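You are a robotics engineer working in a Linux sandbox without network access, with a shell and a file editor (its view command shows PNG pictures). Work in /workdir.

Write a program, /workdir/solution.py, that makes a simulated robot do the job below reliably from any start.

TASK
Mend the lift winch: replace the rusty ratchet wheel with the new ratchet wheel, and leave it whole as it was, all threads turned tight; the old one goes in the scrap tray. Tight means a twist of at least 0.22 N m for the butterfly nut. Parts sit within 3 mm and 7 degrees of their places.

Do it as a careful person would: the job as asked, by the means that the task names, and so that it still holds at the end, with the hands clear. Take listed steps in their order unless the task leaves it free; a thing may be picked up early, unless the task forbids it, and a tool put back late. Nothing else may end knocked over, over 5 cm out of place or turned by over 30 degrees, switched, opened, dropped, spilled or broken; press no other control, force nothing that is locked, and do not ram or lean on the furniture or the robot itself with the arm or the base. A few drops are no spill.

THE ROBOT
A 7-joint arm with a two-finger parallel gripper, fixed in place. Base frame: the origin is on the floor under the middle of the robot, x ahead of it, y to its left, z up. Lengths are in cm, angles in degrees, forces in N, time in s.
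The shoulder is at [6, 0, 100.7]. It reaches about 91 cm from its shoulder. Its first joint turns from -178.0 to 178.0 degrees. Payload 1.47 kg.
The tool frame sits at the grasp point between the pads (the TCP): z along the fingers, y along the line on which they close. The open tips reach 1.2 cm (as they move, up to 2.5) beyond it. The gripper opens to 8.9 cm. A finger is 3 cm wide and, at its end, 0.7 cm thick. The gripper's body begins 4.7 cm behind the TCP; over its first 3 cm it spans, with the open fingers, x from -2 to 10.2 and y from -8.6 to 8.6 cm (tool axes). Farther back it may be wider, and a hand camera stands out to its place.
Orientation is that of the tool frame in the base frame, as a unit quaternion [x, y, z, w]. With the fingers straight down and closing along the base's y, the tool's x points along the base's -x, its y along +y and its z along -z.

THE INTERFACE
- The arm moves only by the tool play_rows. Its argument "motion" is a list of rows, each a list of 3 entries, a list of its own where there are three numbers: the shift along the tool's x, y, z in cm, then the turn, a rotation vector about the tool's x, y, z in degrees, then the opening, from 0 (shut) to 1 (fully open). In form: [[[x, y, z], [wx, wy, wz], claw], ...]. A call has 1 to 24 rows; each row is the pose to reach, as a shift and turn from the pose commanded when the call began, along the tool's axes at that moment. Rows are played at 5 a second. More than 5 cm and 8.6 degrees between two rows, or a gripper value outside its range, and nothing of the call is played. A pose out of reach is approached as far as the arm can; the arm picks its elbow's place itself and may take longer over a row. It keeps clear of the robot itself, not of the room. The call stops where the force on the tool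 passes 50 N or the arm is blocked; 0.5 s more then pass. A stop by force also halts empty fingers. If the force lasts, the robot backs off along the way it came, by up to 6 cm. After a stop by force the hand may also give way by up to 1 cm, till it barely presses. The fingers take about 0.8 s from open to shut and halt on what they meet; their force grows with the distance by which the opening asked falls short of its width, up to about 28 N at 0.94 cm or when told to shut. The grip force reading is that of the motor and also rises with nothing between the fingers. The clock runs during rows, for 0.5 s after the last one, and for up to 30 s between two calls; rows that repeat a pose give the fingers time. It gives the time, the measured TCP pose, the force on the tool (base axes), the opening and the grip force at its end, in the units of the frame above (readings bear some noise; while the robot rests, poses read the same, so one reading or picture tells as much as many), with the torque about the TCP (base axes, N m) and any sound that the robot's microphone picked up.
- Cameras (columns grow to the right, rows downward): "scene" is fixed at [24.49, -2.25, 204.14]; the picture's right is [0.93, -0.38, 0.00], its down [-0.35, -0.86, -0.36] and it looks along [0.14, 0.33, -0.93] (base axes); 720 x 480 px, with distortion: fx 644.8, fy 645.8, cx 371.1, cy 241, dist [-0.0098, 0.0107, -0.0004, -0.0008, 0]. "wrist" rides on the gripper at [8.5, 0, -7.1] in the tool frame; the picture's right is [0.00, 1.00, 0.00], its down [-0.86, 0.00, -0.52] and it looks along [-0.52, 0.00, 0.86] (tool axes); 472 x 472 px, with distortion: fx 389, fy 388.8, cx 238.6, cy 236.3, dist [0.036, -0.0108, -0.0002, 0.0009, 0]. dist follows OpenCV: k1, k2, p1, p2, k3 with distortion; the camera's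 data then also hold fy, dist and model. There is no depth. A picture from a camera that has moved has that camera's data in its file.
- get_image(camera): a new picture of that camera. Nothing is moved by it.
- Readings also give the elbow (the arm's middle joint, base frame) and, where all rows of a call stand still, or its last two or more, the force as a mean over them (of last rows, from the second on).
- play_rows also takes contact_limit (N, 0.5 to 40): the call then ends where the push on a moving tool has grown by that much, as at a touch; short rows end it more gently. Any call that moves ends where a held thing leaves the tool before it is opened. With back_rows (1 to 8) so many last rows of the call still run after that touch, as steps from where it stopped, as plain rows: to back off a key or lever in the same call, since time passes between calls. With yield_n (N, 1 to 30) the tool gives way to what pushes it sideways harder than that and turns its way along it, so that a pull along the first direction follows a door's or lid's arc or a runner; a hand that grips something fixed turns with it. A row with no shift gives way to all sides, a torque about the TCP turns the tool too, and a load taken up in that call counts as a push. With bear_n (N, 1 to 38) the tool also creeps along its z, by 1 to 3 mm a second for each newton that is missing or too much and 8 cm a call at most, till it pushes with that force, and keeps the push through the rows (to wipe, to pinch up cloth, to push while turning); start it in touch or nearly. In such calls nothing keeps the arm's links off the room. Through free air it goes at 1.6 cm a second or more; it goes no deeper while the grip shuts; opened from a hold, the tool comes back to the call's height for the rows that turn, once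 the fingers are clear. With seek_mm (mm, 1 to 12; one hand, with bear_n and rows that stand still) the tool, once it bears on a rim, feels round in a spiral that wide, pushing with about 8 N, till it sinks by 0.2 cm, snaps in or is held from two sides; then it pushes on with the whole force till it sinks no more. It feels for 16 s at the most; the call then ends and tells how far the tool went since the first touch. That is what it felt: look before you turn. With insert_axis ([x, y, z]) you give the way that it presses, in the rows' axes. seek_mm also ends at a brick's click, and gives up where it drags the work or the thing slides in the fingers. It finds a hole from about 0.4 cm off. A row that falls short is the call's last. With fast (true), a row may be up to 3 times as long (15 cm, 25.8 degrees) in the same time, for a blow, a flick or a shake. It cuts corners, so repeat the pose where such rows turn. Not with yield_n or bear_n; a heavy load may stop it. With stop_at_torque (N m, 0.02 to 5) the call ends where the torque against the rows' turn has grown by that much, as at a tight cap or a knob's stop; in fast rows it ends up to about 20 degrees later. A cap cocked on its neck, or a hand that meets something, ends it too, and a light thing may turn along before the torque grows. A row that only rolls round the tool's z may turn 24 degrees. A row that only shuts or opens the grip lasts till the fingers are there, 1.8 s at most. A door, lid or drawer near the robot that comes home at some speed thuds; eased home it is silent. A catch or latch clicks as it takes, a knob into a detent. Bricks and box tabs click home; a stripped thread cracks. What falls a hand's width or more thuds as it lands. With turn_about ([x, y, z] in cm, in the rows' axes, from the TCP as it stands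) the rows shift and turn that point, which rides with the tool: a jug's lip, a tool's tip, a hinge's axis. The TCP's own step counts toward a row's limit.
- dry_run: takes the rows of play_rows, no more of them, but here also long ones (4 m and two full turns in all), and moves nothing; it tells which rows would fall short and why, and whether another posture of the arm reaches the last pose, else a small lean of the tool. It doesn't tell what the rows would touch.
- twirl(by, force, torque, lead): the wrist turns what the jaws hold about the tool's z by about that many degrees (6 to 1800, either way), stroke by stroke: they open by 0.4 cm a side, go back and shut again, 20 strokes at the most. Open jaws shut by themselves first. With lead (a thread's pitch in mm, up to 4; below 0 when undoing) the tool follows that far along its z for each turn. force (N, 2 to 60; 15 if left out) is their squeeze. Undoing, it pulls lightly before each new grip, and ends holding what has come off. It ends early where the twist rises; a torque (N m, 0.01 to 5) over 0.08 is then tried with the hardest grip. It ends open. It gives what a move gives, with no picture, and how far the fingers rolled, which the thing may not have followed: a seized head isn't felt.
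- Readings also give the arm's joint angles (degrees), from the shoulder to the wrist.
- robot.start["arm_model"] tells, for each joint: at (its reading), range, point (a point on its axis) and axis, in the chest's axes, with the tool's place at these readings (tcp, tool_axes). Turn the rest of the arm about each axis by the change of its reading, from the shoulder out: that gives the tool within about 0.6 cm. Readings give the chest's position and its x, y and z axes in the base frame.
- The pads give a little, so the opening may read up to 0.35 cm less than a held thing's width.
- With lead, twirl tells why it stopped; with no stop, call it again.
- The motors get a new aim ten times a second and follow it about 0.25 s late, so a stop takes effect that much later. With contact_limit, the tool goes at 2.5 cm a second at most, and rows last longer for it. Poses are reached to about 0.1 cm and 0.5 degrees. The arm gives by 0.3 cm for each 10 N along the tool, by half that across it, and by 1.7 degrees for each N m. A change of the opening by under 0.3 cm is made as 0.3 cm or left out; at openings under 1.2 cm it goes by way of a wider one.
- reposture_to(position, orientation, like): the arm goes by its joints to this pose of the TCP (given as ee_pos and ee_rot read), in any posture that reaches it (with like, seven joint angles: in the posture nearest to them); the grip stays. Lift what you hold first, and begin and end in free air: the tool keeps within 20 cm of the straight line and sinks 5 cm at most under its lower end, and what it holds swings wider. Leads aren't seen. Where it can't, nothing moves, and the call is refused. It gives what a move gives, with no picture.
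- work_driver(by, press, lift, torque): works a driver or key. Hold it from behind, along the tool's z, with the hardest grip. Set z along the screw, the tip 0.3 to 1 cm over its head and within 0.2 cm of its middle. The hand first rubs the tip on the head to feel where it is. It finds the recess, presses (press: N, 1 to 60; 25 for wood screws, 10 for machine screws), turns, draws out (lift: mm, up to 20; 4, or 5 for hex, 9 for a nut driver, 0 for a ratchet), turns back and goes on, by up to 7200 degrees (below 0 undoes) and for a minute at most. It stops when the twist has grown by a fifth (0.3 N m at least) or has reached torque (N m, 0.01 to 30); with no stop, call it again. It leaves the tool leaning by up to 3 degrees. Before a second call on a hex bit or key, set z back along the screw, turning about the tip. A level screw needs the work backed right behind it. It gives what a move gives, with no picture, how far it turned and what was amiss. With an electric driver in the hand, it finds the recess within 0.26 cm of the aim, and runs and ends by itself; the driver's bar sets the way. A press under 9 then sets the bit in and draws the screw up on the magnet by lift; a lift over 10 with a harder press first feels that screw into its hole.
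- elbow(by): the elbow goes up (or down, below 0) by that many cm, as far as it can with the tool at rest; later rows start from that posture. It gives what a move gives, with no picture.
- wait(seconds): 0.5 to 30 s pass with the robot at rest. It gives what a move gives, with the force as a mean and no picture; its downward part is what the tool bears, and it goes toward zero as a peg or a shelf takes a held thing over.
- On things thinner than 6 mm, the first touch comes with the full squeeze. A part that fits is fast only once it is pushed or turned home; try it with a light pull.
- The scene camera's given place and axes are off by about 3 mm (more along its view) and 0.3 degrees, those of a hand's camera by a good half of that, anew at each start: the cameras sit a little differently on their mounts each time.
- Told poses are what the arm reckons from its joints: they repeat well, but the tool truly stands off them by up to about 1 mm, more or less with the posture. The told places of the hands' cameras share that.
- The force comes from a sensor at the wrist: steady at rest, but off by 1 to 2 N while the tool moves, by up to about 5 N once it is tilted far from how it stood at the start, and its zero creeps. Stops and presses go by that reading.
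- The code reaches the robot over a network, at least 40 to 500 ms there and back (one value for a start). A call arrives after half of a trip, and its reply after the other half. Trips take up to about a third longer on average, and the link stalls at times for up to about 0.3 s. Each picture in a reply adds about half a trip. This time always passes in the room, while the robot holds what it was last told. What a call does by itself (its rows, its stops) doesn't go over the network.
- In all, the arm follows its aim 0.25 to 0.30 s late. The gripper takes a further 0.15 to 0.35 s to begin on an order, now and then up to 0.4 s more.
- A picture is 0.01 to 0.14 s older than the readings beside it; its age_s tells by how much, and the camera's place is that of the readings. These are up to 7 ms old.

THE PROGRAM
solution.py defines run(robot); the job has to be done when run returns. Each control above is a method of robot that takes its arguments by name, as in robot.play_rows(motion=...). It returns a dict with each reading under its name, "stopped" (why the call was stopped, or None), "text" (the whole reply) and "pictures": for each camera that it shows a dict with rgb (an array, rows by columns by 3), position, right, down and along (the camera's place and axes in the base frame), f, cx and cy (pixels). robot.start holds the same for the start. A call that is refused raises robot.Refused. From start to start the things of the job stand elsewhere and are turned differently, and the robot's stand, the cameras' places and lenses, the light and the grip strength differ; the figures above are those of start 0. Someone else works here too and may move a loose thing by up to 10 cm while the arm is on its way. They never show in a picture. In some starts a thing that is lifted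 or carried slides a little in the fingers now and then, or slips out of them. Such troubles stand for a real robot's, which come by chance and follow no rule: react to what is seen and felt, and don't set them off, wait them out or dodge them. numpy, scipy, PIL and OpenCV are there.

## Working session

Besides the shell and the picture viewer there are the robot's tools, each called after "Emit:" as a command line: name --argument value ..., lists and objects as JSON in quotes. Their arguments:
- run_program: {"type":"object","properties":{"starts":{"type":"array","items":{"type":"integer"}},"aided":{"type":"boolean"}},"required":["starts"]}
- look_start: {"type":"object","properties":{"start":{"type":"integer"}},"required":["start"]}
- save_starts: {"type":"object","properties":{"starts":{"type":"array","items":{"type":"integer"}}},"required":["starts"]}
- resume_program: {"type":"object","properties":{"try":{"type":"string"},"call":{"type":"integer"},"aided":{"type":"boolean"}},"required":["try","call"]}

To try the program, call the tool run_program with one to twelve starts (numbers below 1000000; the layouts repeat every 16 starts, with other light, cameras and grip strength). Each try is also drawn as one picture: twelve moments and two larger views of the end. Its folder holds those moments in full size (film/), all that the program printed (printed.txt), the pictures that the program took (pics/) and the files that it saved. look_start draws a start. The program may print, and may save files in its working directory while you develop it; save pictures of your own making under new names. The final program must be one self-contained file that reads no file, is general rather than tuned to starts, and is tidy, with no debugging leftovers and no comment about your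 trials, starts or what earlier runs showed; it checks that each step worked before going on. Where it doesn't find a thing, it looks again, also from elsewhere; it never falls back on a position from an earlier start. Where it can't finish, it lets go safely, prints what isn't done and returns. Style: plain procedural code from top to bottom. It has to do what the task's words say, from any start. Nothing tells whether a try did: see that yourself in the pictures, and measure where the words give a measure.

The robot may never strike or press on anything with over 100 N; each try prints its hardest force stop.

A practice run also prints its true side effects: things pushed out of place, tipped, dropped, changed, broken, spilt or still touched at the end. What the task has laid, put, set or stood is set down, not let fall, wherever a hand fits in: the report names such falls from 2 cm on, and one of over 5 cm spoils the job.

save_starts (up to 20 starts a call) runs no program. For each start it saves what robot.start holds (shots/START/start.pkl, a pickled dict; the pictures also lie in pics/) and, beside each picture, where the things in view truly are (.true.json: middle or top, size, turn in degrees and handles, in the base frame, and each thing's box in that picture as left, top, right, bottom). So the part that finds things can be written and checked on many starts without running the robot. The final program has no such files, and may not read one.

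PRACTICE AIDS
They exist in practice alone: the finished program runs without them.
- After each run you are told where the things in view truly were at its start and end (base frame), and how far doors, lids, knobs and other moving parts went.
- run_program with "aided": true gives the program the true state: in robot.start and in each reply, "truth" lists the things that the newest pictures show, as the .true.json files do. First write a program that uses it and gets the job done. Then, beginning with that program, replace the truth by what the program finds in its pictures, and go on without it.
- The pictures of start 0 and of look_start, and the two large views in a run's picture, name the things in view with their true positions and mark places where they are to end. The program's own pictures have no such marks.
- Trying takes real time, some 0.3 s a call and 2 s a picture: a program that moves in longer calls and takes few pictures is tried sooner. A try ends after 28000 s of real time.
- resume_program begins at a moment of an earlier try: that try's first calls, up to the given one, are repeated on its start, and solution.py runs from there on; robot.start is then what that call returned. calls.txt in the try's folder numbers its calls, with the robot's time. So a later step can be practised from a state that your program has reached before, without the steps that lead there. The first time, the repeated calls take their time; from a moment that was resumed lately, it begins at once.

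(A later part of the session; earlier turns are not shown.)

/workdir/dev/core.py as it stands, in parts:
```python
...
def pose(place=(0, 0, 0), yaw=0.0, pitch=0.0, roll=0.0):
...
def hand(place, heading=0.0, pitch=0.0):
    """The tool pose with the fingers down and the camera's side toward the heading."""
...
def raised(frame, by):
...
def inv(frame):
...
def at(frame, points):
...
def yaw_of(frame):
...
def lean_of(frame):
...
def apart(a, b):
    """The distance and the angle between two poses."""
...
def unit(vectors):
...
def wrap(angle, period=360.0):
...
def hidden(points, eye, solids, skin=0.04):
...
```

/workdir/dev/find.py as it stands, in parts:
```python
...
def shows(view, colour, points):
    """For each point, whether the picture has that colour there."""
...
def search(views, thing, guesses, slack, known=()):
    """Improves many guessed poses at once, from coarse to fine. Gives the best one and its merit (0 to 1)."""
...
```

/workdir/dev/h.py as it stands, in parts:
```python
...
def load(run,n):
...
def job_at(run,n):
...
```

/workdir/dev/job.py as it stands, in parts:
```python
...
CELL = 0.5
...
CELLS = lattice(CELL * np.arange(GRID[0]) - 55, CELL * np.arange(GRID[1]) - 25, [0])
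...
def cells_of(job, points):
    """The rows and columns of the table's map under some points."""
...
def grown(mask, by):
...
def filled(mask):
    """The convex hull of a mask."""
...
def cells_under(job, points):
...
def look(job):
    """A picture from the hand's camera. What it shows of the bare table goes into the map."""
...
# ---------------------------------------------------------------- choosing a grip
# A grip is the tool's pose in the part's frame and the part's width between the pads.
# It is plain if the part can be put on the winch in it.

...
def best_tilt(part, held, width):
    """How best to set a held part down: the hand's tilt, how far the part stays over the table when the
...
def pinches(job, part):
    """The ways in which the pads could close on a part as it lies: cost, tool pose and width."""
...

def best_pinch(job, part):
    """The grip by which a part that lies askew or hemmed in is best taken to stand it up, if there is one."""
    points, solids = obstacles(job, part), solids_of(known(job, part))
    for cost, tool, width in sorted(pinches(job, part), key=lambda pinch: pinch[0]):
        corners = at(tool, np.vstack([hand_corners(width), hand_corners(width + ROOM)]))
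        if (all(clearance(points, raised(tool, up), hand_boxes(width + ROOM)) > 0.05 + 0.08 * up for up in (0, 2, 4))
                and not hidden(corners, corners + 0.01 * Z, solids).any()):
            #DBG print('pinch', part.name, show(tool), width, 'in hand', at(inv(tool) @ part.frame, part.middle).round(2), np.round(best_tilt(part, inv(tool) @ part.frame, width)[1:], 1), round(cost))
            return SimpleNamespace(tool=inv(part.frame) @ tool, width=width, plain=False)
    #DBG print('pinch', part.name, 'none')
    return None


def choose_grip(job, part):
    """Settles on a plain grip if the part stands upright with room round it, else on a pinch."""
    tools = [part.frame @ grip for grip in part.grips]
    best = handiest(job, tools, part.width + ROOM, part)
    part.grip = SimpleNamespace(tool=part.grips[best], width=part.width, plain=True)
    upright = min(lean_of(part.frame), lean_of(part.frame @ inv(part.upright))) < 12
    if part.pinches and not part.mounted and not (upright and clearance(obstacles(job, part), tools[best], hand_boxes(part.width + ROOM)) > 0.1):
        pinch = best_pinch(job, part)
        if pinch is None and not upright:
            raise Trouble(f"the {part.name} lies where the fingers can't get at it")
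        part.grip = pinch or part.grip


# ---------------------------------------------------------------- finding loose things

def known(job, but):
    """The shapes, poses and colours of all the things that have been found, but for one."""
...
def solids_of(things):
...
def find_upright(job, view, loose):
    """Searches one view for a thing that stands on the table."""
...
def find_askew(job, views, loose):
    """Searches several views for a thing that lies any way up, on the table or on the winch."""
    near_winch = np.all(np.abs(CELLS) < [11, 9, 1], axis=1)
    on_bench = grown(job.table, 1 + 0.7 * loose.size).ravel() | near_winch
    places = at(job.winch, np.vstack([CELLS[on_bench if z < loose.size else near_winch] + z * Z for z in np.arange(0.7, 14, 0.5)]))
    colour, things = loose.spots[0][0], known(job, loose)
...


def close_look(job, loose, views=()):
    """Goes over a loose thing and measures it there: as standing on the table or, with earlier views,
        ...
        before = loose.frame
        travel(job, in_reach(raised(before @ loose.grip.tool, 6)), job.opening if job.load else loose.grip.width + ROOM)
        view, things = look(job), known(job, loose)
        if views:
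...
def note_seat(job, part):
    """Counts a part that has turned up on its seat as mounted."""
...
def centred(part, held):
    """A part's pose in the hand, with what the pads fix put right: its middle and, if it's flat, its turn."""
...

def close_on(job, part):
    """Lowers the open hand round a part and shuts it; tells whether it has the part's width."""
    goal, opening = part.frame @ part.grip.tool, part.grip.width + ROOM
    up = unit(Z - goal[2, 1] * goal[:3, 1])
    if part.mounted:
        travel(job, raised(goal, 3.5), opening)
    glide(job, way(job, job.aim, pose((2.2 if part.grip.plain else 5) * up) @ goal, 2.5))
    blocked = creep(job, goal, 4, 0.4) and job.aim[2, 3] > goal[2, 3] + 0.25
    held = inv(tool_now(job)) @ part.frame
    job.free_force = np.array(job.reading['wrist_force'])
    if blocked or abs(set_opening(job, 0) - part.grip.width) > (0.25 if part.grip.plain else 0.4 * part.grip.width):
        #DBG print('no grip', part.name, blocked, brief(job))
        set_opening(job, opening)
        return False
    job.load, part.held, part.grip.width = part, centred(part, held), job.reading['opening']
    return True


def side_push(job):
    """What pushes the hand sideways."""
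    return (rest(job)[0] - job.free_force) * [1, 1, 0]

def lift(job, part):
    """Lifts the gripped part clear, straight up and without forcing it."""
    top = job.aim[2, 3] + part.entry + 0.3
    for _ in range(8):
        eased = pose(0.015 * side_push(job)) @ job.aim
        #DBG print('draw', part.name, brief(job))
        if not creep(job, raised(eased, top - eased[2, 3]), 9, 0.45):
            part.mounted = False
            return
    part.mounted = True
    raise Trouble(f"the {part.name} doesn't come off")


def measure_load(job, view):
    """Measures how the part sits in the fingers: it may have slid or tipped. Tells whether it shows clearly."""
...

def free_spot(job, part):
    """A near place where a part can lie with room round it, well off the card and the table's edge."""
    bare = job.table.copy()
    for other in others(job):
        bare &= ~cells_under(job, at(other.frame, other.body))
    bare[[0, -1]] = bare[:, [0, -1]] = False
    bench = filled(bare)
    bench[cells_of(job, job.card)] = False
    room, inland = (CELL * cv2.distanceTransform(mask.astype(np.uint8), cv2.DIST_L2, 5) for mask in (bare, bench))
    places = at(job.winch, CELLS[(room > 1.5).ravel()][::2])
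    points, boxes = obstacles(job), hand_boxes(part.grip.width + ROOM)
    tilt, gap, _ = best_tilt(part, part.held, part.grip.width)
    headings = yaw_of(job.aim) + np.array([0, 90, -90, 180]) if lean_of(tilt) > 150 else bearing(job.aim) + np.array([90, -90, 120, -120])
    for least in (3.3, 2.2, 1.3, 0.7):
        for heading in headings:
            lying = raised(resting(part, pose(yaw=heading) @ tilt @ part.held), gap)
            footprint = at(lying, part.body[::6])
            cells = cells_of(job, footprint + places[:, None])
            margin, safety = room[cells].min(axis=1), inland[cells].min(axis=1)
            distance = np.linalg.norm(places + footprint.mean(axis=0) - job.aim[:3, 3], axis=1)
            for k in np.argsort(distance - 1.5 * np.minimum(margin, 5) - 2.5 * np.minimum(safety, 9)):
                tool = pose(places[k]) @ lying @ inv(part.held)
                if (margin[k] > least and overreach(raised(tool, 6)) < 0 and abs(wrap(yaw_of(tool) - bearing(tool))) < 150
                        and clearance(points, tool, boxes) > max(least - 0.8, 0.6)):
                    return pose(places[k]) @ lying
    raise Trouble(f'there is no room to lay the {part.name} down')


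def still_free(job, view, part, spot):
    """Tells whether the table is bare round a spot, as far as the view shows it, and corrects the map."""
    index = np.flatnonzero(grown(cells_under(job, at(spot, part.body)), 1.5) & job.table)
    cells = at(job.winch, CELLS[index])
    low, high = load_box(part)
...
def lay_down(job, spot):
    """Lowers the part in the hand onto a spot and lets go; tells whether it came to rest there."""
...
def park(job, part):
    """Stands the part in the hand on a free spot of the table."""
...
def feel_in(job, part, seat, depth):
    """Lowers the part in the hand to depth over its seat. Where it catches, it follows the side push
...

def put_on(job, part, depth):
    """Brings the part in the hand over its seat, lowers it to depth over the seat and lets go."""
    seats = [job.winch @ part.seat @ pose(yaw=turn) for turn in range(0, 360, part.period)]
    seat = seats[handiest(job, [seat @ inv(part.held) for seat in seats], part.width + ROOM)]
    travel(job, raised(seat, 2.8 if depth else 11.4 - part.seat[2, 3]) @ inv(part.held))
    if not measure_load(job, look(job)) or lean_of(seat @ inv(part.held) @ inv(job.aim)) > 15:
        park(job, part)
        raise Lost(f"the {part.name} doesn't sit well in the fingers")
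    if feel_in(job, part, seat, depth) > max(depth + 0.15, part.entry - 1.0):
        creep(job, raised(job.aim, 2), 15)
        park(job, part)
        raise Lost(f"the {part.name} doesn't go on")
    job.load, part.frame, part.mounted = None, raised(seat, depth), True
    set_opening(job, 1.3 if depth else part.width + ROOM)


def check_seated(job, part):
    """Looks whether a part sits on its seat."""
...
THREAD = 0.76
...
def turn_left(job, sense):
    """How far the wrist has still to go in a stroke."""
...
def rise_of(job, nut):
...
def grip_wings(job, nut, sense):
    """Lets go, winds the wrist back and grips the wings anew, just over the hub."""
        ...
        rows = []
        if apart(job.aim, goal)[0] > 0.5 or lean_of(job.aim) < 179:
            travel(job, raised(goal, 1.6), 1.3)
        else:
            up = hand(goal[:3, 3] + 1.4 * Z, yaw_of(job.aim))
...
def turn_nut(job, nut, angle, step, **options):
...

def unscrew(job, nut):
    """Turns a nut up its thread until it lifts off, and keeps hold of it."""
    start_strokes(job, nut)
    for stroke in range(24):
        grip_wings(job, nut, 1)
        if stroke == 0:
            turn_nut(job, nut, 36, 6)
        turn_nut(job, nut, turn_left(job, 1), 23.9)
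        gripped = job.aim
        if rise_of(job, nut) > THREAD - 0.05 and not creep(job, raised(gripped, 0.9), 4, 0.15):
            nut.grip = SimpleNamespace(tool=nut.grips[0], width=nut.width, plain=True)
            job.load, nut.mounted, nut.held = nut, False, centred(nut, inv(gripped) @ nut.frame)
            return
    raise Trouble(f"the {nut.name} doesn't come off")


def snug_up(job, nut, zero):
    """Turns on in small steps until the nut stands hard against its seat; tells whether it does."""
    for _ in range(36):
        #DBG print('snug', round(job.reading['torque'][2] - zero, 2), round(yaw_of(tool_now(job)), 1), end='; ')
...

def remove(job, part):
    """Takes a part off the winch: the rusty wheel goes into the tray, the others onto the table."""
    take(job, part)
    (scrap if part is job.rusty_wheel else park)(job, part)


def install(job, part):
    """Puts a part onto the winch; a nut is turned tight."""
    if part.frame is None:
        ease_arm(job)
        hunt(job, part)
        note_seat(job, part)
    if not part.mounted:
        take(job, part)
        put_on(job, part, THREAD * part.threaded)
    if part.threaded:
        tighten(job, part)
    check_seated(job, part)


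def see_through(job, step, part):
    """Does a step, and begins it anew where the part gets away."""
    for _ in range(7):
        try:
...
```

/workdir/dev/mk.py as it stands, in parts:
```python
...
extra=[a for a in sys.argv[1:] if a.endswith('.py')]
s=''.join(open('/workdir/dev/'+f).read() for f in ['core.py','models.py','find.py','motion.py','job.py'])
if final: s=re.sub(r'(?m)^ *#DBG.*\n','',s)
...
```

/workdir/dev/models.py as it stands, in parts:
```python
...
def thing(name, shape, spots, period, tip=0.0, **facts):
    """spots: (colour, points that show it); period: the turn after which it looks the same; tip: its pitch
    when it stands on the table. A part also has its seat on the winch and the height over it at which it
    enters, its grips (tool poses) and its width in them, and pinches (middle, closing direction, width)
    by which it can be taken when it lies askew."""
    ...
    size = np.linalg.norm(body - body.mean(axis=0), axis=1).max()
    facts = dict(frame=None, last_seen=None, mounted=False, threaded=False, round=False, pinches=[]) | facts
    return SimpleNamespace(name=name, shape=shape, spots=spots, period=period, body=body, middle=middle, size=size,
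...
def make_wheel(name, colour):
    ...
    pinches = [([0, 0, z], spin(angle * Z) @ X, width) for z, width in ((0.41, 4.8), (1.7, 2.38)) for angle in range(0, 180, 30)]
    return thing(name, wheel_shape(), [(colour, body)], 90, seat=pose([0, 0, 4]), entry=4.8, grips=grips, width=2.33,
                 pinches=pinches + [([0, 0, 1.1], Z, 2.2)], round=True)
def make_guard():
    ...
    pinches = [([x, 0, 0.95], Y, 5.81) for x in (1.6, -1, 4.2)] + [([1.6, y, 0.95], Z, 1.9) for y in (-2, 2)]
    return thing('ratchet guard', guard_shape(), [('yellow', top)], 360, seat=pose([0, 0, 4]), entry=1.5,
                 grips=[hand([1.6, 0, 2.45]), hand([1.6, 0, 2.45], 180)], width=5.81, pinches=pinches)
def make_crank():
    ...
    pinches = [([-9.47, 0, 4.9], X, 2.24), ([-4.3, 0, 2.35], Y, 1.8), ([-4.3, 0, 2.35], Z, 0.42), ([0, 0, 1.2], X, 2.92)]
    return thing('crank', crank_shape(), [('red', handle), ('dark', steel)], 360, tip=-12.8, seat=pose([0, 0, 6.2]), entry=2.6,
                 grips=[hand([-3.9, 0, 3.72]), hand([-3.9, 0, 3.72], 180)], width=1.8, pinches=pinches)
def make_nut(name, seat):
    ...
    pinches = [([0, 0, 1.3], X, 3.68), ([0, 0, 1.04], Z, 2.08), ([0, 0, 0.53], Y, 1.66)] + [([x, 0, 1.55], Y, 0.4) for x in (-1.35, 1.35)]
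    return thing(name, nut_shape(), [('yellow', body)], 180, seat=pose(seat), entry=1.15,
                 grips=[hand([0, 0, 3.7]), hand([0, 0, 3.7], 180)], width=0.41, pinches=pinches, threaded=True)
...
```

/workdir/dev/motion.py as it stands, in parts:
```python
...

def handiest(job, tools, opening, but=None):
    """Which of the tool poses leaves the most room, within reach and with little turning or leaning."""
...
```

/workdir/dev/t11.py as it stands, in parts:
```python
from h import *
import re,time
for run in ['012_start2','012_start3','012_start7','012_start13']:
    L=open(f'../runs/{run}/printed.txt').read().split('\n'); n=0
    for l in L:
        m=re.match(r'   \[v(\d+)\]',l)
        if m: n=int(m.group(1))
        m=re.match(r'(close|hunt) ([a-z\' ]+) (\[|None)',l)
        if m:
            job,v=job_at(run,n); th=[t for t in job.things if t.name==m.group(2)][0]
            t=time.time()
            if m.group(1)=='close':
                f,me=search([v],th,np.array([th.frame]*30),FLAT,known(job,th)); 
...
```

```bash
cd /workdir/dev; mkdir -p old/v14; cp core.py models.py find.py motion.py job.py old/v14/; python3 - <<'E'
import re
def sub(f,a,b,n=1):
    s=open(f).read(); assert s.count(a)>=1,(f,a[:60]); open(f,'w').write(s.replace(a,b) if n==0 else s.replace(a,b,n))
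def func(f,name,new):
    s=open(f).read(); m=re.search(r'(?ms)^def '+name+r'\(.*?(?=^\n\n(?:def |# ---|@|class )|\Z)',s); assert m,name
    open(f,'w').write(s[:m.start()]+new.strip('\n')+'\n'+s[m.end():])
open('ed.py','w').write('''import re
def sub(f,a,b,n=1):
    s=open(f).read(); assert s.count(a)>=1,(f,a[:60]); open(f,'w').write(s.replace(a,b) if n==0 else s.replace(a,b,n))
def func(f,name,new):
    s=open(f).read(); m=re.search(r'(?ms)^def '+name+r'\\(.*?(?=^\\n\\n(?:def |# ---|@|class )|\\Z)',s); assert m,name
    open(f,'w').write(s[:m.start()]+new.strip('\\n')+'\\n'+s[m.end():])
''')
# models: height at which a part is clear of the spindle or stud
sub('models.py',"""A part also has its seat on the winch and the height over it at which it
    enters, its grips""","""A part also has its seat on the winch, the heights over it at which it
    enters and at which it is clear, its grips""")
sub('models.py',"threaded=False, round=False, pinches=[])","missed=False, threaded=False, round=False, pinches=[])")
sub('models.py',"entry=4.8,","entry=4.8, clear=6.0,")
sub('models.py',"entry=1.5,","entry=1.5, clear=6.0,")
sub('models.py',"entry=2.6,","entry=2.6, clear=3.8,")
sub('models.py',"entry=1.15,","entry=1.15, clear=1.2,")

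sub('motion.py','''def handiest(''','''def back_door(job, tool):
    """The pose behind the winch by which the part in the hand goes to or from a pose over its seat.
    That keeps the part away from the table's edge."""
    points, boxes = obstacles(job), hand_boxes(job.reading['opening']) + [load_box(job.load)]
    for shift in ((-1, 9.5, 1), (-6, 8, 1), (-9, 6.5, 1), (0, 5, 1)):
        door = pose(job.winch[:3, :3] @ shift) @ tool
        if overreach(door) < 0 and all(clearance(points, step, boxes) > 0.5 for step in way(job, tool, door, 1.5)[3:]):
            return door
    return raised(tool, 0.5)


def handiest(''')

func('job.py','best_pinch','''
def best_pinch(job, part):
    """The grip by which a part that lies askew, hemmed in or far off is best taken to stand it up, if any."""
    points, solids = obstacles(job, part), solids_of(known(job, part))
    for cost, tool, width in sorted(pinches(job, part), key=lambda pinch: pinch[0]):
        corners, boxes = at(tool, np.vstack([hand_corners(width), hand_corners(width + ROOM)])), hand_boxes(width + ROOM)
        if clearance(points, tool, boxes) < 0.05 or hidden(corners, corners + 0.01 * Z, solids).any():
            continue
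        for back in (unit(Z - tool[2, 1] * tool[:3, 1]), -tool[:3, 2]):
            path = [(pose(min(far, 6) * back + max(far - 6, 0) * Z) @ tool, 0.08 * min(far, 6)) for far in range(1, 14)]
            if all(clearance(points, step, boxes) > room for step, room in path):
                #DBG print('pinch', part.name, show(tool), width, 'in hand', at(inv(tool) @ part.frame, part.middle).round(2), np.round(best_tilt(part, inv(tool) @ part.frame, width)[1:], 1), round(cost), back)
                return SimpleNamespace(tool=inv(part.frame) @ tool, width=width, back=back, plain=False)
    #DBG print('pinch', part.name, 'none')
    return None
''')
func('job.py','choose_grip','''
def choose_grip(job, part):
    """Settles on a plain grip if the part stands upright within reach and with room round it, else on a pinch."""
    tools = [part.frame @ grip for grip in part.grips]
    best = handiest(job, tools, part.width + ROOM, part)
    part.grip = SimpleNamespace(tool=part.grips[best], width=part.width, back=Z, plain=True)
    upright = min(lean_of(part.frame), lean_of(part.frame @ inv(part.upright))) < 12
    possible = upright and overreach(raised(tools[best], 2)) < 0.5
    roomy = clearance(obstacles(job, part), tools[best], hand_boxes(part.width + ROOM)) > 0.1
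    if part.pinches and not part.mounted and not (possible and roomy):
        pinch = best_pinch(job, part)
        if pinch is None and not possible:
            raise Trouble(f"the {part.name} lies where the fingers can't get at it")
        part.grip = pinch or part.grip
''')
sub('job.py',"""# A grip is the tool's pose in the part's frame and the part's width between the pads.
# It is plain if the part can be put on the winch in it.""","""# A grip is the tool's pose in the part's frame, the part's width between the pads and the way by which
# the hand backs out. It is plain if the part can be put on the winch in it.""")
sub('job.py',"""        travel(job, in_reach(raised(before @ loose.grip.tool, 6)), job.opening if job.load else loose.grip.width + ROOM)
""","""        hover = pose(6 * loose.grip.back) @ before @ loose.grip.tool
        travel(job, in_reach(hover), job.opening if job.load else loose.grip.width + ROOM)
""")
sub('job.py',"""    on_bench = grown(job.table, 1 + 0.7 * loose.size).ravel() | near_winch
""","""    on_bench = grown(filled(job.table) & ~job.behind, 1 + 0.7 * loose.size).ravel() | near_winch
""")
func('job.py','hunt','''
def lookout(job, x, y, heading):
    """A pose from which the camera sees a place on the table, kept clear of the card."""
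    stands = [in_reach(job.winch @ pose([x, y - step, 0], heading) @ hand([3, 0, 22])) for step in range(0, 40, 2)]
    return next(stand for stand in stands if clearance(obstacles(job), stand, hand_boxes(WIDEST)) > 2.5)


def hunt(job, loose):
    """Finds a thing: where it was, or else from round that place and then from all over the bench.
    It is taken to stand upright, unless the fingers have missed it, or else measured from several sides."""
    if not loose.missed and loose.frame is not None and close_look(job, loose):
        return
    lose(loose)
    here = at(inv(job.winch), loose.last_seen)[:2]
    elsewhere = [(-9, 0), (8, 0), (-27, 0), (24, 0), (-15, 18), (-33, 18), (-45, 3), (33, 6)]
    for x, y in [here] + sorted(elsewhere, key=lambda place: np.linalg.norm(place - here)):
        views = []
        for heading in sorted((0, 90, 180), reverse=abs(wrap(yaw_of(inv(job.winch) @ job.aim))) > 90):
            travel(job, lookout(job, x, y, heading), job.opening if job.load else WIDEST)
            views.append(look(job))
            frame, merit = (None, 0.0) if loose.missed else find_upright(job, views[-1], loose)
            #DBG print('hunt', loose.name, show(frame), round(merit, 2), truth_of(job, loose))
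            loose.frame = frame if merit > 0.62 else None
            if loose.frame is not None and close_look(job, loose):
                return
        frame, merit = find_askew(job, views, loose)
        #DBG print('askew', loose.name, show(frame), round(merit, 2), truth_of(job, loose))
        loose.frame = frame if merit > 0.52 else None
        if loose.frame is not None and close_look(job, loose, views):
            return
    raise Trouble(f"the {loose.name} can't be found")
''')
func('job.py','close_on','''
def close_on(job, part):
    """Lowers the open hand round a part, shuts it and checks that it has the part's width."""
    goal, opening = part.frame @ part.grip.tool, part.grip.width + ROOM
    if part.mounted:
        travel(job, raised(goal, 3.5), opening)
    glide(job, way(job, job.aim, pose((2.2 if part.grip.plain else 5.5) * part.grip.back) @ goal, 2.5))
    blocked = creep(job, goal, 4, 0.4) and job.aim[2, 3] > goal[2, 3] + 0.25
    held = inv(tool_now(job)) @ part.frame
    job.free_force = np.array(job.reading['wrist_force'])
    slack = 0.25 if part.grip.plain else 0.4 * part.grip.width
    part.missed = blocked or abs(set_opening(job, 0) - part.grip.width) > slack
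    if part.missed:
        #DBG print('no grip', part.name, blocked, brief(job))
        set_opening(job, opening)
        creep(job, pose(5.5 * part.grip.back) @ goal, 12, 0.5)
        lose(part)
        raise Lost(f'the fingers missed the {part.name}')
    job.load, part.held, part.grip.width = part, centred(part, held), job.reading['opening']
''')
func('job.py','lift','''
def lift(job, part):
    """Draws the gripped part clear, without forcing it."""
    far = part.clear + 0.5 if part.mounted else 2 if part.grip.plain else 5.5
    goal = pose(far * part.grip.back) @ job.aim
    for _ in range(8):
        goal = pose(0.015 * side_push(job)) @ goal
        #DBG print('draw', part.name, brief(job))
        if not creep(job, goal, 9, 0.45):
            part.mounted = False
            return
    part.mounted = True
    raise Trouble(f"the {part.name} doesn't come off")
''')
func('job.py','free_spot','''
def free_spot(job, part):
    """A near place where a part can lie with room round it: in easy reach, well off the card and the table's edge."""
    bare = job.table.copy()
    for other in others(job):
        bare &= ~cells_under(job, at(other.frame, other.body))
    bare[[0, -1]] = bare[:, [0, -1]] = False
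    bench = filled(bare) & ~job.behind
    room, inland = (CELL * cv2.distanceTransform(mask.astype(np.uint8), cv2.DIST_L2, 5) for mask in (bare, bench))
    places = at(job.winch, CELLS[(room > 1.5).ravel()][::2])
    radius = np.linalg.norm((places - SHOULDER)[:, :2], axis=1)
    toil = (np.linalg.norm(places - job.aim[:3, 3], axis=1) + 1.5 * np.maximum(np.abs(radius - 52) - 10, 0)
            + 2 * np.maximum(8 - np.linalg.norm(places - at(job.winch, 9.5 * Y), axis=1), 0))
    tilt, gap, _ = best_tilt(part, part.held, part.grip.width)
    headings = yaw_of(job.aim) + np.array([0, 90, -90, 180]) if lean_of(tilt) > 150 else bearing(job.aim) + np.array([90, -90, 120, -120])
    spots = []
    for rank, heading in enumerate(headings):
        lying = raised(resting(part, pose(yaw=heading) @ tilt @ part.held), gap)
        cells = cells_of(job, at(lying, part.body[::6]) + places[:, None])
        margin, safety = room[cells].min(axis=1), inland[cells].min(axis=1)
        costs = toil + 4 * rank - 5 * np.minimum(margin, 3.3) - 1.5 * np.minimum(margin, 5) - 2.5 * np.minimum(safety, 9)
        spots += [(costs[k], pose(places[k]) @ lying) for k in np.flatnonzero(margin > 0.7)]
    spots.sort(key=lambda spot: spot[0])
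    points, boxes = obstacles(job), hand_boxes(part.grip.width + ROOM)
    for least in (1.8, 0.6):
        for _, spot in spots:
            tool, again = spot @ inv(part.held), hand(at(spot, part.grips[0][:3, 3]))
            if (max(overreach(raised(tool, 6)), overreach(raised(again, 6)) + 1) < 0
                    and abs(wrap(yaw_of(tool) - bearing(tool))) < 150 and clearance(points, tool, boxes) > least):
                return spot
    raise Trouble(f'there is no room to lay the {part.name} down')
''')
func('job.py','scrap','''
def in_tray(job, part):
    x, y, z = at(inv(job.tray.frame) @ part.frame, part.body).mean(axis=0)
    return abs(x) < 5.5 and abs(y) < 4 and z < 3


def scrap(job, part):
    """Lays the part in the hand into the tray, and checks that it lies there."""
    tray, tilt = job.tray, pose(yaw=-yaw_of(job.aim)) @ job.aim
    for _ in range(3):
        hunt(job, tray)
        spot = pose(at(tray.frame, 0.4 * Z)) @ resting(part, pose(yaw=yaw_of(job.aim)) @ tilt @ part.held)
        if lay_down(job, in_reach(spot @ inv(part.held)) @ part.held):
            hunt(job, tray)
            #DBG print('scrapped', in_tray(job, part), shows(job.view, 'rust', at(part.frame, part.spots[0][1])).mean())
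            if not in_tray(job, part) or shows(job.view, 'rust', at(part.frame, part.spots[0][1])).mean() < 0.3:
                lose(part)
                raise Lost(f"the {part.name} isn't in the tray")
            return
    raise Trouble(f"the {part.name} can't be laid in the tray")
''')
func('job.py','put_on','''
def put_on(job, part, depth):
    """Brings the part in the hand over its seat, lowers it to depth over the seat and lets go."""
    seats = [job.winch @ part.seat @ pose(yaw=turn) for turn in range(0, 360, part.period)]
    seat = seats[handiest(job, [seat @ inv(part.held) for seat in seats], part.width + ROOM)]
    travel(job, back_door(job, raised(seat, part.clear + 1.2) @ inv(part.held)))
    if not measure_load(job, look(job)) or lean_of(seat @ inv(part.held) @ inv(job.aim)) > 15:
        park(job, part)
        raise Lost(f"the {part.name} doesn't sit well in the fingers")
    glide(job, way(job, job.aim, raised(seat, part.clear + 1.2) @ inv(part.held), 1.8))
    if feel_in(job, part, seat, depth) > max(depth + 0.15, part.entry - 1.0):
        creep(job, raised(job.aim, 2), 15)
        park(job, part)
        raise Lost(f"the {part.name} doesn't go on")
    job.load, part.frame, part.mounted = None, raised(seat, depth), True
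    set_opening(job, 1.3 if depth else part.width + ROOM)
''')
sub('job.py',"""        if apart(job.aim, goal)[0] > 0.5 or lean_of(job.aim) < 179:
            travel(""","""        if apart(job.aim, goal)[0] > 0.5 or lean_of(job.aim) < 179:
            set_opening(job, 1.3)
            travel(""")
func('job.py','unscrew','''
def unscrew(job, nut):
    """Turns a nut up its thread until it lifts off, and keeps hold of it. One that has only just
    caught on the thread is first run in a little, or it would jam."""
    start_strokes(job, nut)
    if rise_of(job, nut) > THREAD - 0.25:
        grip_wings(job, nut, -1)
        turn_nut(job, nut, -100, 9, stop_at_torque=0.12)
    for _ in range(24):
        grip_wings(job, nut, 1)
        if rise_of(job, nut) < 0.01:
            turn_nut(job, nut, 36, 6)
        turn_nut(job, nut, turn_left(job, 1), 23.9, stop_at_torque=0.3)
        gripped = job.aim
        if rise_of(job, nut) > THREAD - 0.05 and not creep(job, raised(gripped, 0.9), 4, 0.15):
            job.load, nut.mounted, nut.held = nut, False, centred(nut, inv(gripped) @ nut.frame)
            return
    raise Trouble(f"the {nut.name} doesn't come off")
''')
func('job.py','take','''
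def locate(job, part):
    """Finds a part anew, unless it's on its seat, and settles how to grip it."""
    ease_arm(job)
    if not part.mounted:
        hunt(job, part)
        note_seat(job, part)
    if part.mounted:
        choose_grip(job, part)


def take(job, part):
    """Takes a part from the winch or the bench."""
    seated = part.mounted
    if seated and part.threaded:
        unscrew(job, part)
    else:
        close_on(job, part)
        lift(job, part)
    if seated:
        glide(job, way(job, job.aim, back_door(job, job.aim), 1.8))


def put_aside(job, part):
    """Whether a part lies where it can stay."""
    if part is job.rusty_wheel:
        return in_tray(job, part)
    return part.grip.plain and np.all(np.any(np.abs(at(inv(job.winch) @ part.frame, part.body)[:, :2]) > [12, 8], axis=1))
''')
func('job.py','remove','''
def remove(job, part):
    """Takes a part off the winch: the rusty wheel goes into the tray, the others onto the table."""
    locate(job, part)
    if not put_aside(job, part):
        take(job, part)
        (scrap if part is job.rusty_wheel else park)(job, part)
''')
func('job.py','install','''
def install(job, part):
    """Puts a part onto the winch; a nut is turned tight. A part that has to be pinched is first stood up."""
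    locate(job, part)
    if not part.mounted:
        take(job, part)
        if not part.grip.plain:
            park(job, part)
            raise Lost(f'the {part.name} had to be stood up first')
        put_on(job, part, THREAD * part.threaded)
    if part.threaded:
        tighten(job, part)
    check_seated(job, part)
''')
sub('job.py','''gets away."""
    for _ in range(7):''','''gets away."""
    for _ in range(12):''')
E
cat > drop.py <<'E'

SEED=2; CHANCE=0.5
DROP=SimpleNamespace(rng=None,load=None,left=None,count={},grip=None)
_play=play
def play(job,rows,**options):
    d=DROP
    if d.rng is None: d.rng=np.random.default_rng(int(abs(sum(job.robot.start['ee_pos'])*1000+job.robot.start['pictures']['scene']['f']*10))+SEED)
    if job.load is None: d.load=None
    elif d.load is None:
        d.load=job.load; d.left=None
        if d.count.get(job.load.name,0)<2 and d.rng.random()<CHANCE:
            d.left=d.rng.uniform(1.5,16) if d.rng.random()<0.65 else d.rng.uniform(16,42)
    if job.load and d.left is not None:
        last=job.aim
        for k,(tool,op) in enumerate(rows):
            d.left-=apart(last,tool)[0]; last=tool
            if d.left<0 and k<18 and op==0:
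                part=job.load; d.left=None; d.count[part.name]=d.count.get(part.name,0)+1
                some=rows[k:k+2]; wide=min(job.reading['opening']+1.2,8.88)
                rows=rows[:k]+[(t,wide) for t,_ in some]+[(some[-1][0],wide)]*2+[(some[-1][0],0)]*4
                print('DROP',part.name,at(inv(job.winch)@tool@part.held,[0,0,0]).round(1),'plain' if part.grip.plain else 'pinch',job.reading['time'])
                _play(job,rows)
                print('not dropped')
                return True if options else False
    return _play(job,rows,**options)
E
python3 mk.py drop.py; python3 -c "import sol"; grep -n "hunt(job\|upright" job.py | head -30; cat summ.py; cat h.py
```

```text
137:        frame, merit = max((find_upright(job, view, loose) for view in views), key=merit_of)
141:            hunt(job, loose)
176:    level_out = part.upright @ inv(held)
226:    """Settles on a plain grip if the part stands upright within reach and with room round it, else on a pinch."""
230:    upright = min(lean_of(part.frame), lean_of(part.frame @ inv(part.upright))) < 12
231:    possible = upright and overreach(raised(tools[best], 2)) < 0.5
262:def find_upright(job, view, loose):
265:    return vetted(job, loose, search_upright([view], loose, places[unclaimed(job, loose, places)], FLAT, known(job, loose)))
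283:    rolls = [spin(90 * X), spin(-90 * X), spin(180 * X), loose.upright[:3, :3]]
304:                found = max(found, find_upright(job, view, loose), key=merit_of)
323:def hunt(job, loose):
325:    It is taken to stand upright, unless the fingers have missed it, or else measured from several sides."""
336:            frame, merit = (None, 0.0) if loose.missed else find_upright(job, views[-1], loose)
499:                standing = resting(part, pose(yaw=yaw_of(spot)) @ part.upright)
515:        hunt(job, tray)
518:            hunt(job, tray)
599:    """Rows that turn the hand about the upright by an angle, anticlockwise from above."""
718:        hunt(job, part)
import sys,re
for f in sys.argv[1:]:
    print('#########',f)
    last=None
    for l in open(f'/workdir/runs/{f}/log.txt'):
        l=l.rstrip()
        if l.startswith(('wings','lift','draw','   [v')) :
            if l.startswith('   [v'): last=l.split()[0]
            if l.startswith('wings') and ' t=' in l: J=re.search(r'j=\[[^]]*\]',l).group(0)
            continue
        if l.startswith('snug'):
            p=l.split('; '); l=f'snug n={len(p)-1} first {p[0][5:]} last {p[-2][5:]} '+p[-1][:150]
        l=re.sub(r' T=\[[^]]*\]','',l); l=re.sub(r' p=\[[^]]*\]','',l); l=re.sub(r'(\.\d\d)\d+',r'\1',l); l=re.sub(' +',' ',l)
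        if l.startswith(('held','close','hunt','seated','askew')): l=f'{last} '+l
        l=re.sub(r'\(\[[0-9., -]*80\.9\], [-0-9.]*, 0\), ','',l).replace('np.float64','')
        if l.startswith(('  File',' File','Trace')): continue
        print(l[:200])
from sol import *
import pickle, glob
def load(run,n):
    d=pickle.load(open(f'/workdir/runs/{run}/v{n:02d}.pkl','rb'))
    k=d['know']; st=d['state']
    job=SimpleNamespace(reading=st)
    tool=tool_now(job)
    v=make_view(d['pictures']['wrist'],k['fix'],moved(fingers(st['opening']),tool)['solids'])
    if k['tint'] is not None: paint(v,k['tint'])
    return v,k,st,tool
def over(v,items,sc=2,crop=None):
    im=cv2.resize(v['rgb'].astype(np.uint8),None,fx=sc,fy=sc,interpolation=cv2.INTER_CUBIC)
    for shape,fr,col in items:
        p,px,n=edges_in_view(v,shape,fr)
        for x,y in px: cv2.circle(im,(int((x+.5)*sc),int((y+.5)*sc)),1,col,-1)
    return im
def save(ims,name='v.png',cols=3):
    h=max(i.shape[0] for i in ims); w=max(i.shape[1] for i in ims)
    rows=(len(ims)+cols-1)//cols
    out=np.zeros((rows*h,cols*w,3),np.uint8)
    for k,i in enumerate(ims): out[k//cols*h:k//cols*h+i.shape[0],k%cols*w:k%cols*w+i.shape[1]]=i
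    cv2.imwrite('/workdir/dev/'+name,out[:,:,::-1])

def job_at(run,n):
    v,k,st,tool=load(run,n)
    job=new_job(SimpleNamespace(start=st))
    job.winch,job.fix,job.tint,job.table,job.card=k['winch'],k['fix'],k['tint'],k['table'],k['card']
    m=np.zeros(GRID,bool); m[cells_of(job,job.card)]=True; job.behind=np.cumsum(filled(m),axis=1)>0; job.table=job.table&~job.behind
    for t in job.things:
        d=k['things'][t.name]; t.frame,t.mounted=d['frame'],d['mounted']
        if d['held'] is not None: t.held=d['held']
        t.grip=d.get('grip') or SimpleNamespace(tool=t.grips[0],width=t.width,plain=True)
        if t.name==k['load']: job.load=t
    return job,v
```

```bash
cd /workdir/dev; python3 - <<'E'
from ed import *
sub('job.py',"""    for _ in range(24):
        grip_wings(job, nut, 1)
        if rise_of(job, nut) < 0.01:""","""    for stroke in range(24):
        grip_wings(job, nut, 1)
        if stroke == 0:""")
func('job.py','in_tray','''
def in_tray(job, part):
    if job.tray.frame is None:
        return False
    return np.all(np.abs(at(inv(job.tray.frame) @ part.frame, part.body).mean(axis=0)) < [5.5, 4, 3])
''')
func('job.py','put_aside','''
def put_aside(job, part):
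    """Whether a part lies where it can stay."""
    if part is job.rusty_wheel:
        return in_tray(job, part)
    off_winch = np.any(np.abs(at(inv(job.winch) @ part.frame, part.body)[:, :2]) > [12, 8], axis=1).all()
    return part.grip.plain and off_winch and not in_tray(job, part)
''')
sub('h.py',"width=t.width,plain=True)","width=t.width,plain=True,back=Z)")
E
python3 mk.py drop.py; cat > t14.py <<'E'
from h import *
import time
for run,n in (('014_start22',12),('014_start28',6),('014_start28',7),('014_start28',8),('014_start28',9),('014_start17',6),('014_start17',7),('014_start17',8),('014_start17',9),('014_start21',6)):
    job,v=job_at(run,n)
    if not job.load: continue
    part=job.load; part.grip.back=Z
    if part.grip.plain:
        job.aim=job.winch@raised(part.seat,part.clear+0.5)@inv(part.held)
        if part.threaded: job.aim=hand(job.aim[:3,3],bearing(job.aim)+90)
        d=back_door(job,job.aim); print(run,part.name,'door',at(inv(job.winch)@d@part.held,[0,0,0]).round(1))
        job.aim=d
    else: job.aim=hand([47,-26,78],50,33)
    t=time.time(); s=free_spot(job,part); print('   spot',show(inv(job.winch)@s),round(np.linalg.norm((s[:3,3]-SHOULDER)[:2])),round(time.time()-t,1))
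E
python3 t14.py
```

```text
   spot [-16.5    2.     1.21] ypr [115.7   0.    0. ] 50 0.6
014_start28 crank's nut door [ 0.  0. 11.]
   spot [13.  -4.5  0. ] ypr [-174.2    0.     0. ] 62 0.3
014_start28 crank door [-0. -0. 11.]
   spot [-16.34  -9.     0.32] ypr [-180.   -12.8    0. ] 61 0.3
014_start28 guard's nut door [4.6 5.  8.6]
   spot [-14.  -2.   0.] ypr [-178.2    0.     0. ] 67 0.3
014_start17 crank's nut door [-1.   9.5 11.5]
   spot [-14.5   9.5   0. ] ypr [176.2   0.    0. ] 66 0.3
014_start17 crank door [-1.   9.5 11.5]
   spot [-14.    -6.34   0.32] ypr [-90.  -12.8  -0. ] 51 0.2
014_start17 guard's nut door [3.6 9.5 8.6]
   spot [-14.   4.   0.] ypr [171.6   0.    0. ] 61 0.3
```

```bash
cd /workdir/dev; python3 - <<'E'
from ed import *
sub('motion.py',"""        door = pose(job.winch[:3, :3] @ shift) @ tool
        if overreach(door) < 0 and all(clearance(points, step, boxes) > 0.5 for step in way(job, tool, door, 1.5)[3:]):""","""        door = in_reach(pose(job.winch[:3, :3] @ shift) @ tool)
        if all(clearance(points, step, boxes) > 0.5 for step in way(job, tool, door, 1.5)[3:] + [door]):""")
sub('job.py',"+ 1.5 * np.maximum(np.abs(radius - 52) - 10, 0)","+ 0.8 * np.maximum(np.abs(radius - 52) - 10, 0)")
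sub('job.py',"- 2.5 * np.minimum(safety, 9)","- 3.5 * np.minimum(safety, 9)")
E
python3 mk.py drop.py; python3 t14.py
```

```text
   spot [-16.5    2.     1.21] ypr [115.7   0.    0. ] 50 0.6
014_start28 crank's nut door [-0.4  3.7 11.5]
   spot [13.  -4.5  0. ] ypr [-174.2    0.     0. ] 62 0.3
014_start28 crank door [-0.   3.2 11.5]
   spot [-10.66  -0.5    0.32] ypr [  0.  -12.8  -0. ] 67 0.3
014_start28 guard's nut door [3.8 4.6 8.6]
   spot [-14.  -1.   0.] ypr [-178.2    0.     0. ] 68 0.3
014_start17 crank's nut door [-1.   9.5 11.5]
   spot [-14.5   9.5   0. ] ypr [176.2   0.    0. ] 66 0.3
014_start17 crank door [-1.   9.5 11.5]
   spot [-14.    -5.34   0.32] ypr [-90.  -12.8  -0. ] 51 0.2
014_start17 guard's nut door [3.6 9.5 8.6]
   spot [-14.   4.   0.] ypr [171.6   0.    0. ] 61 0.3
```

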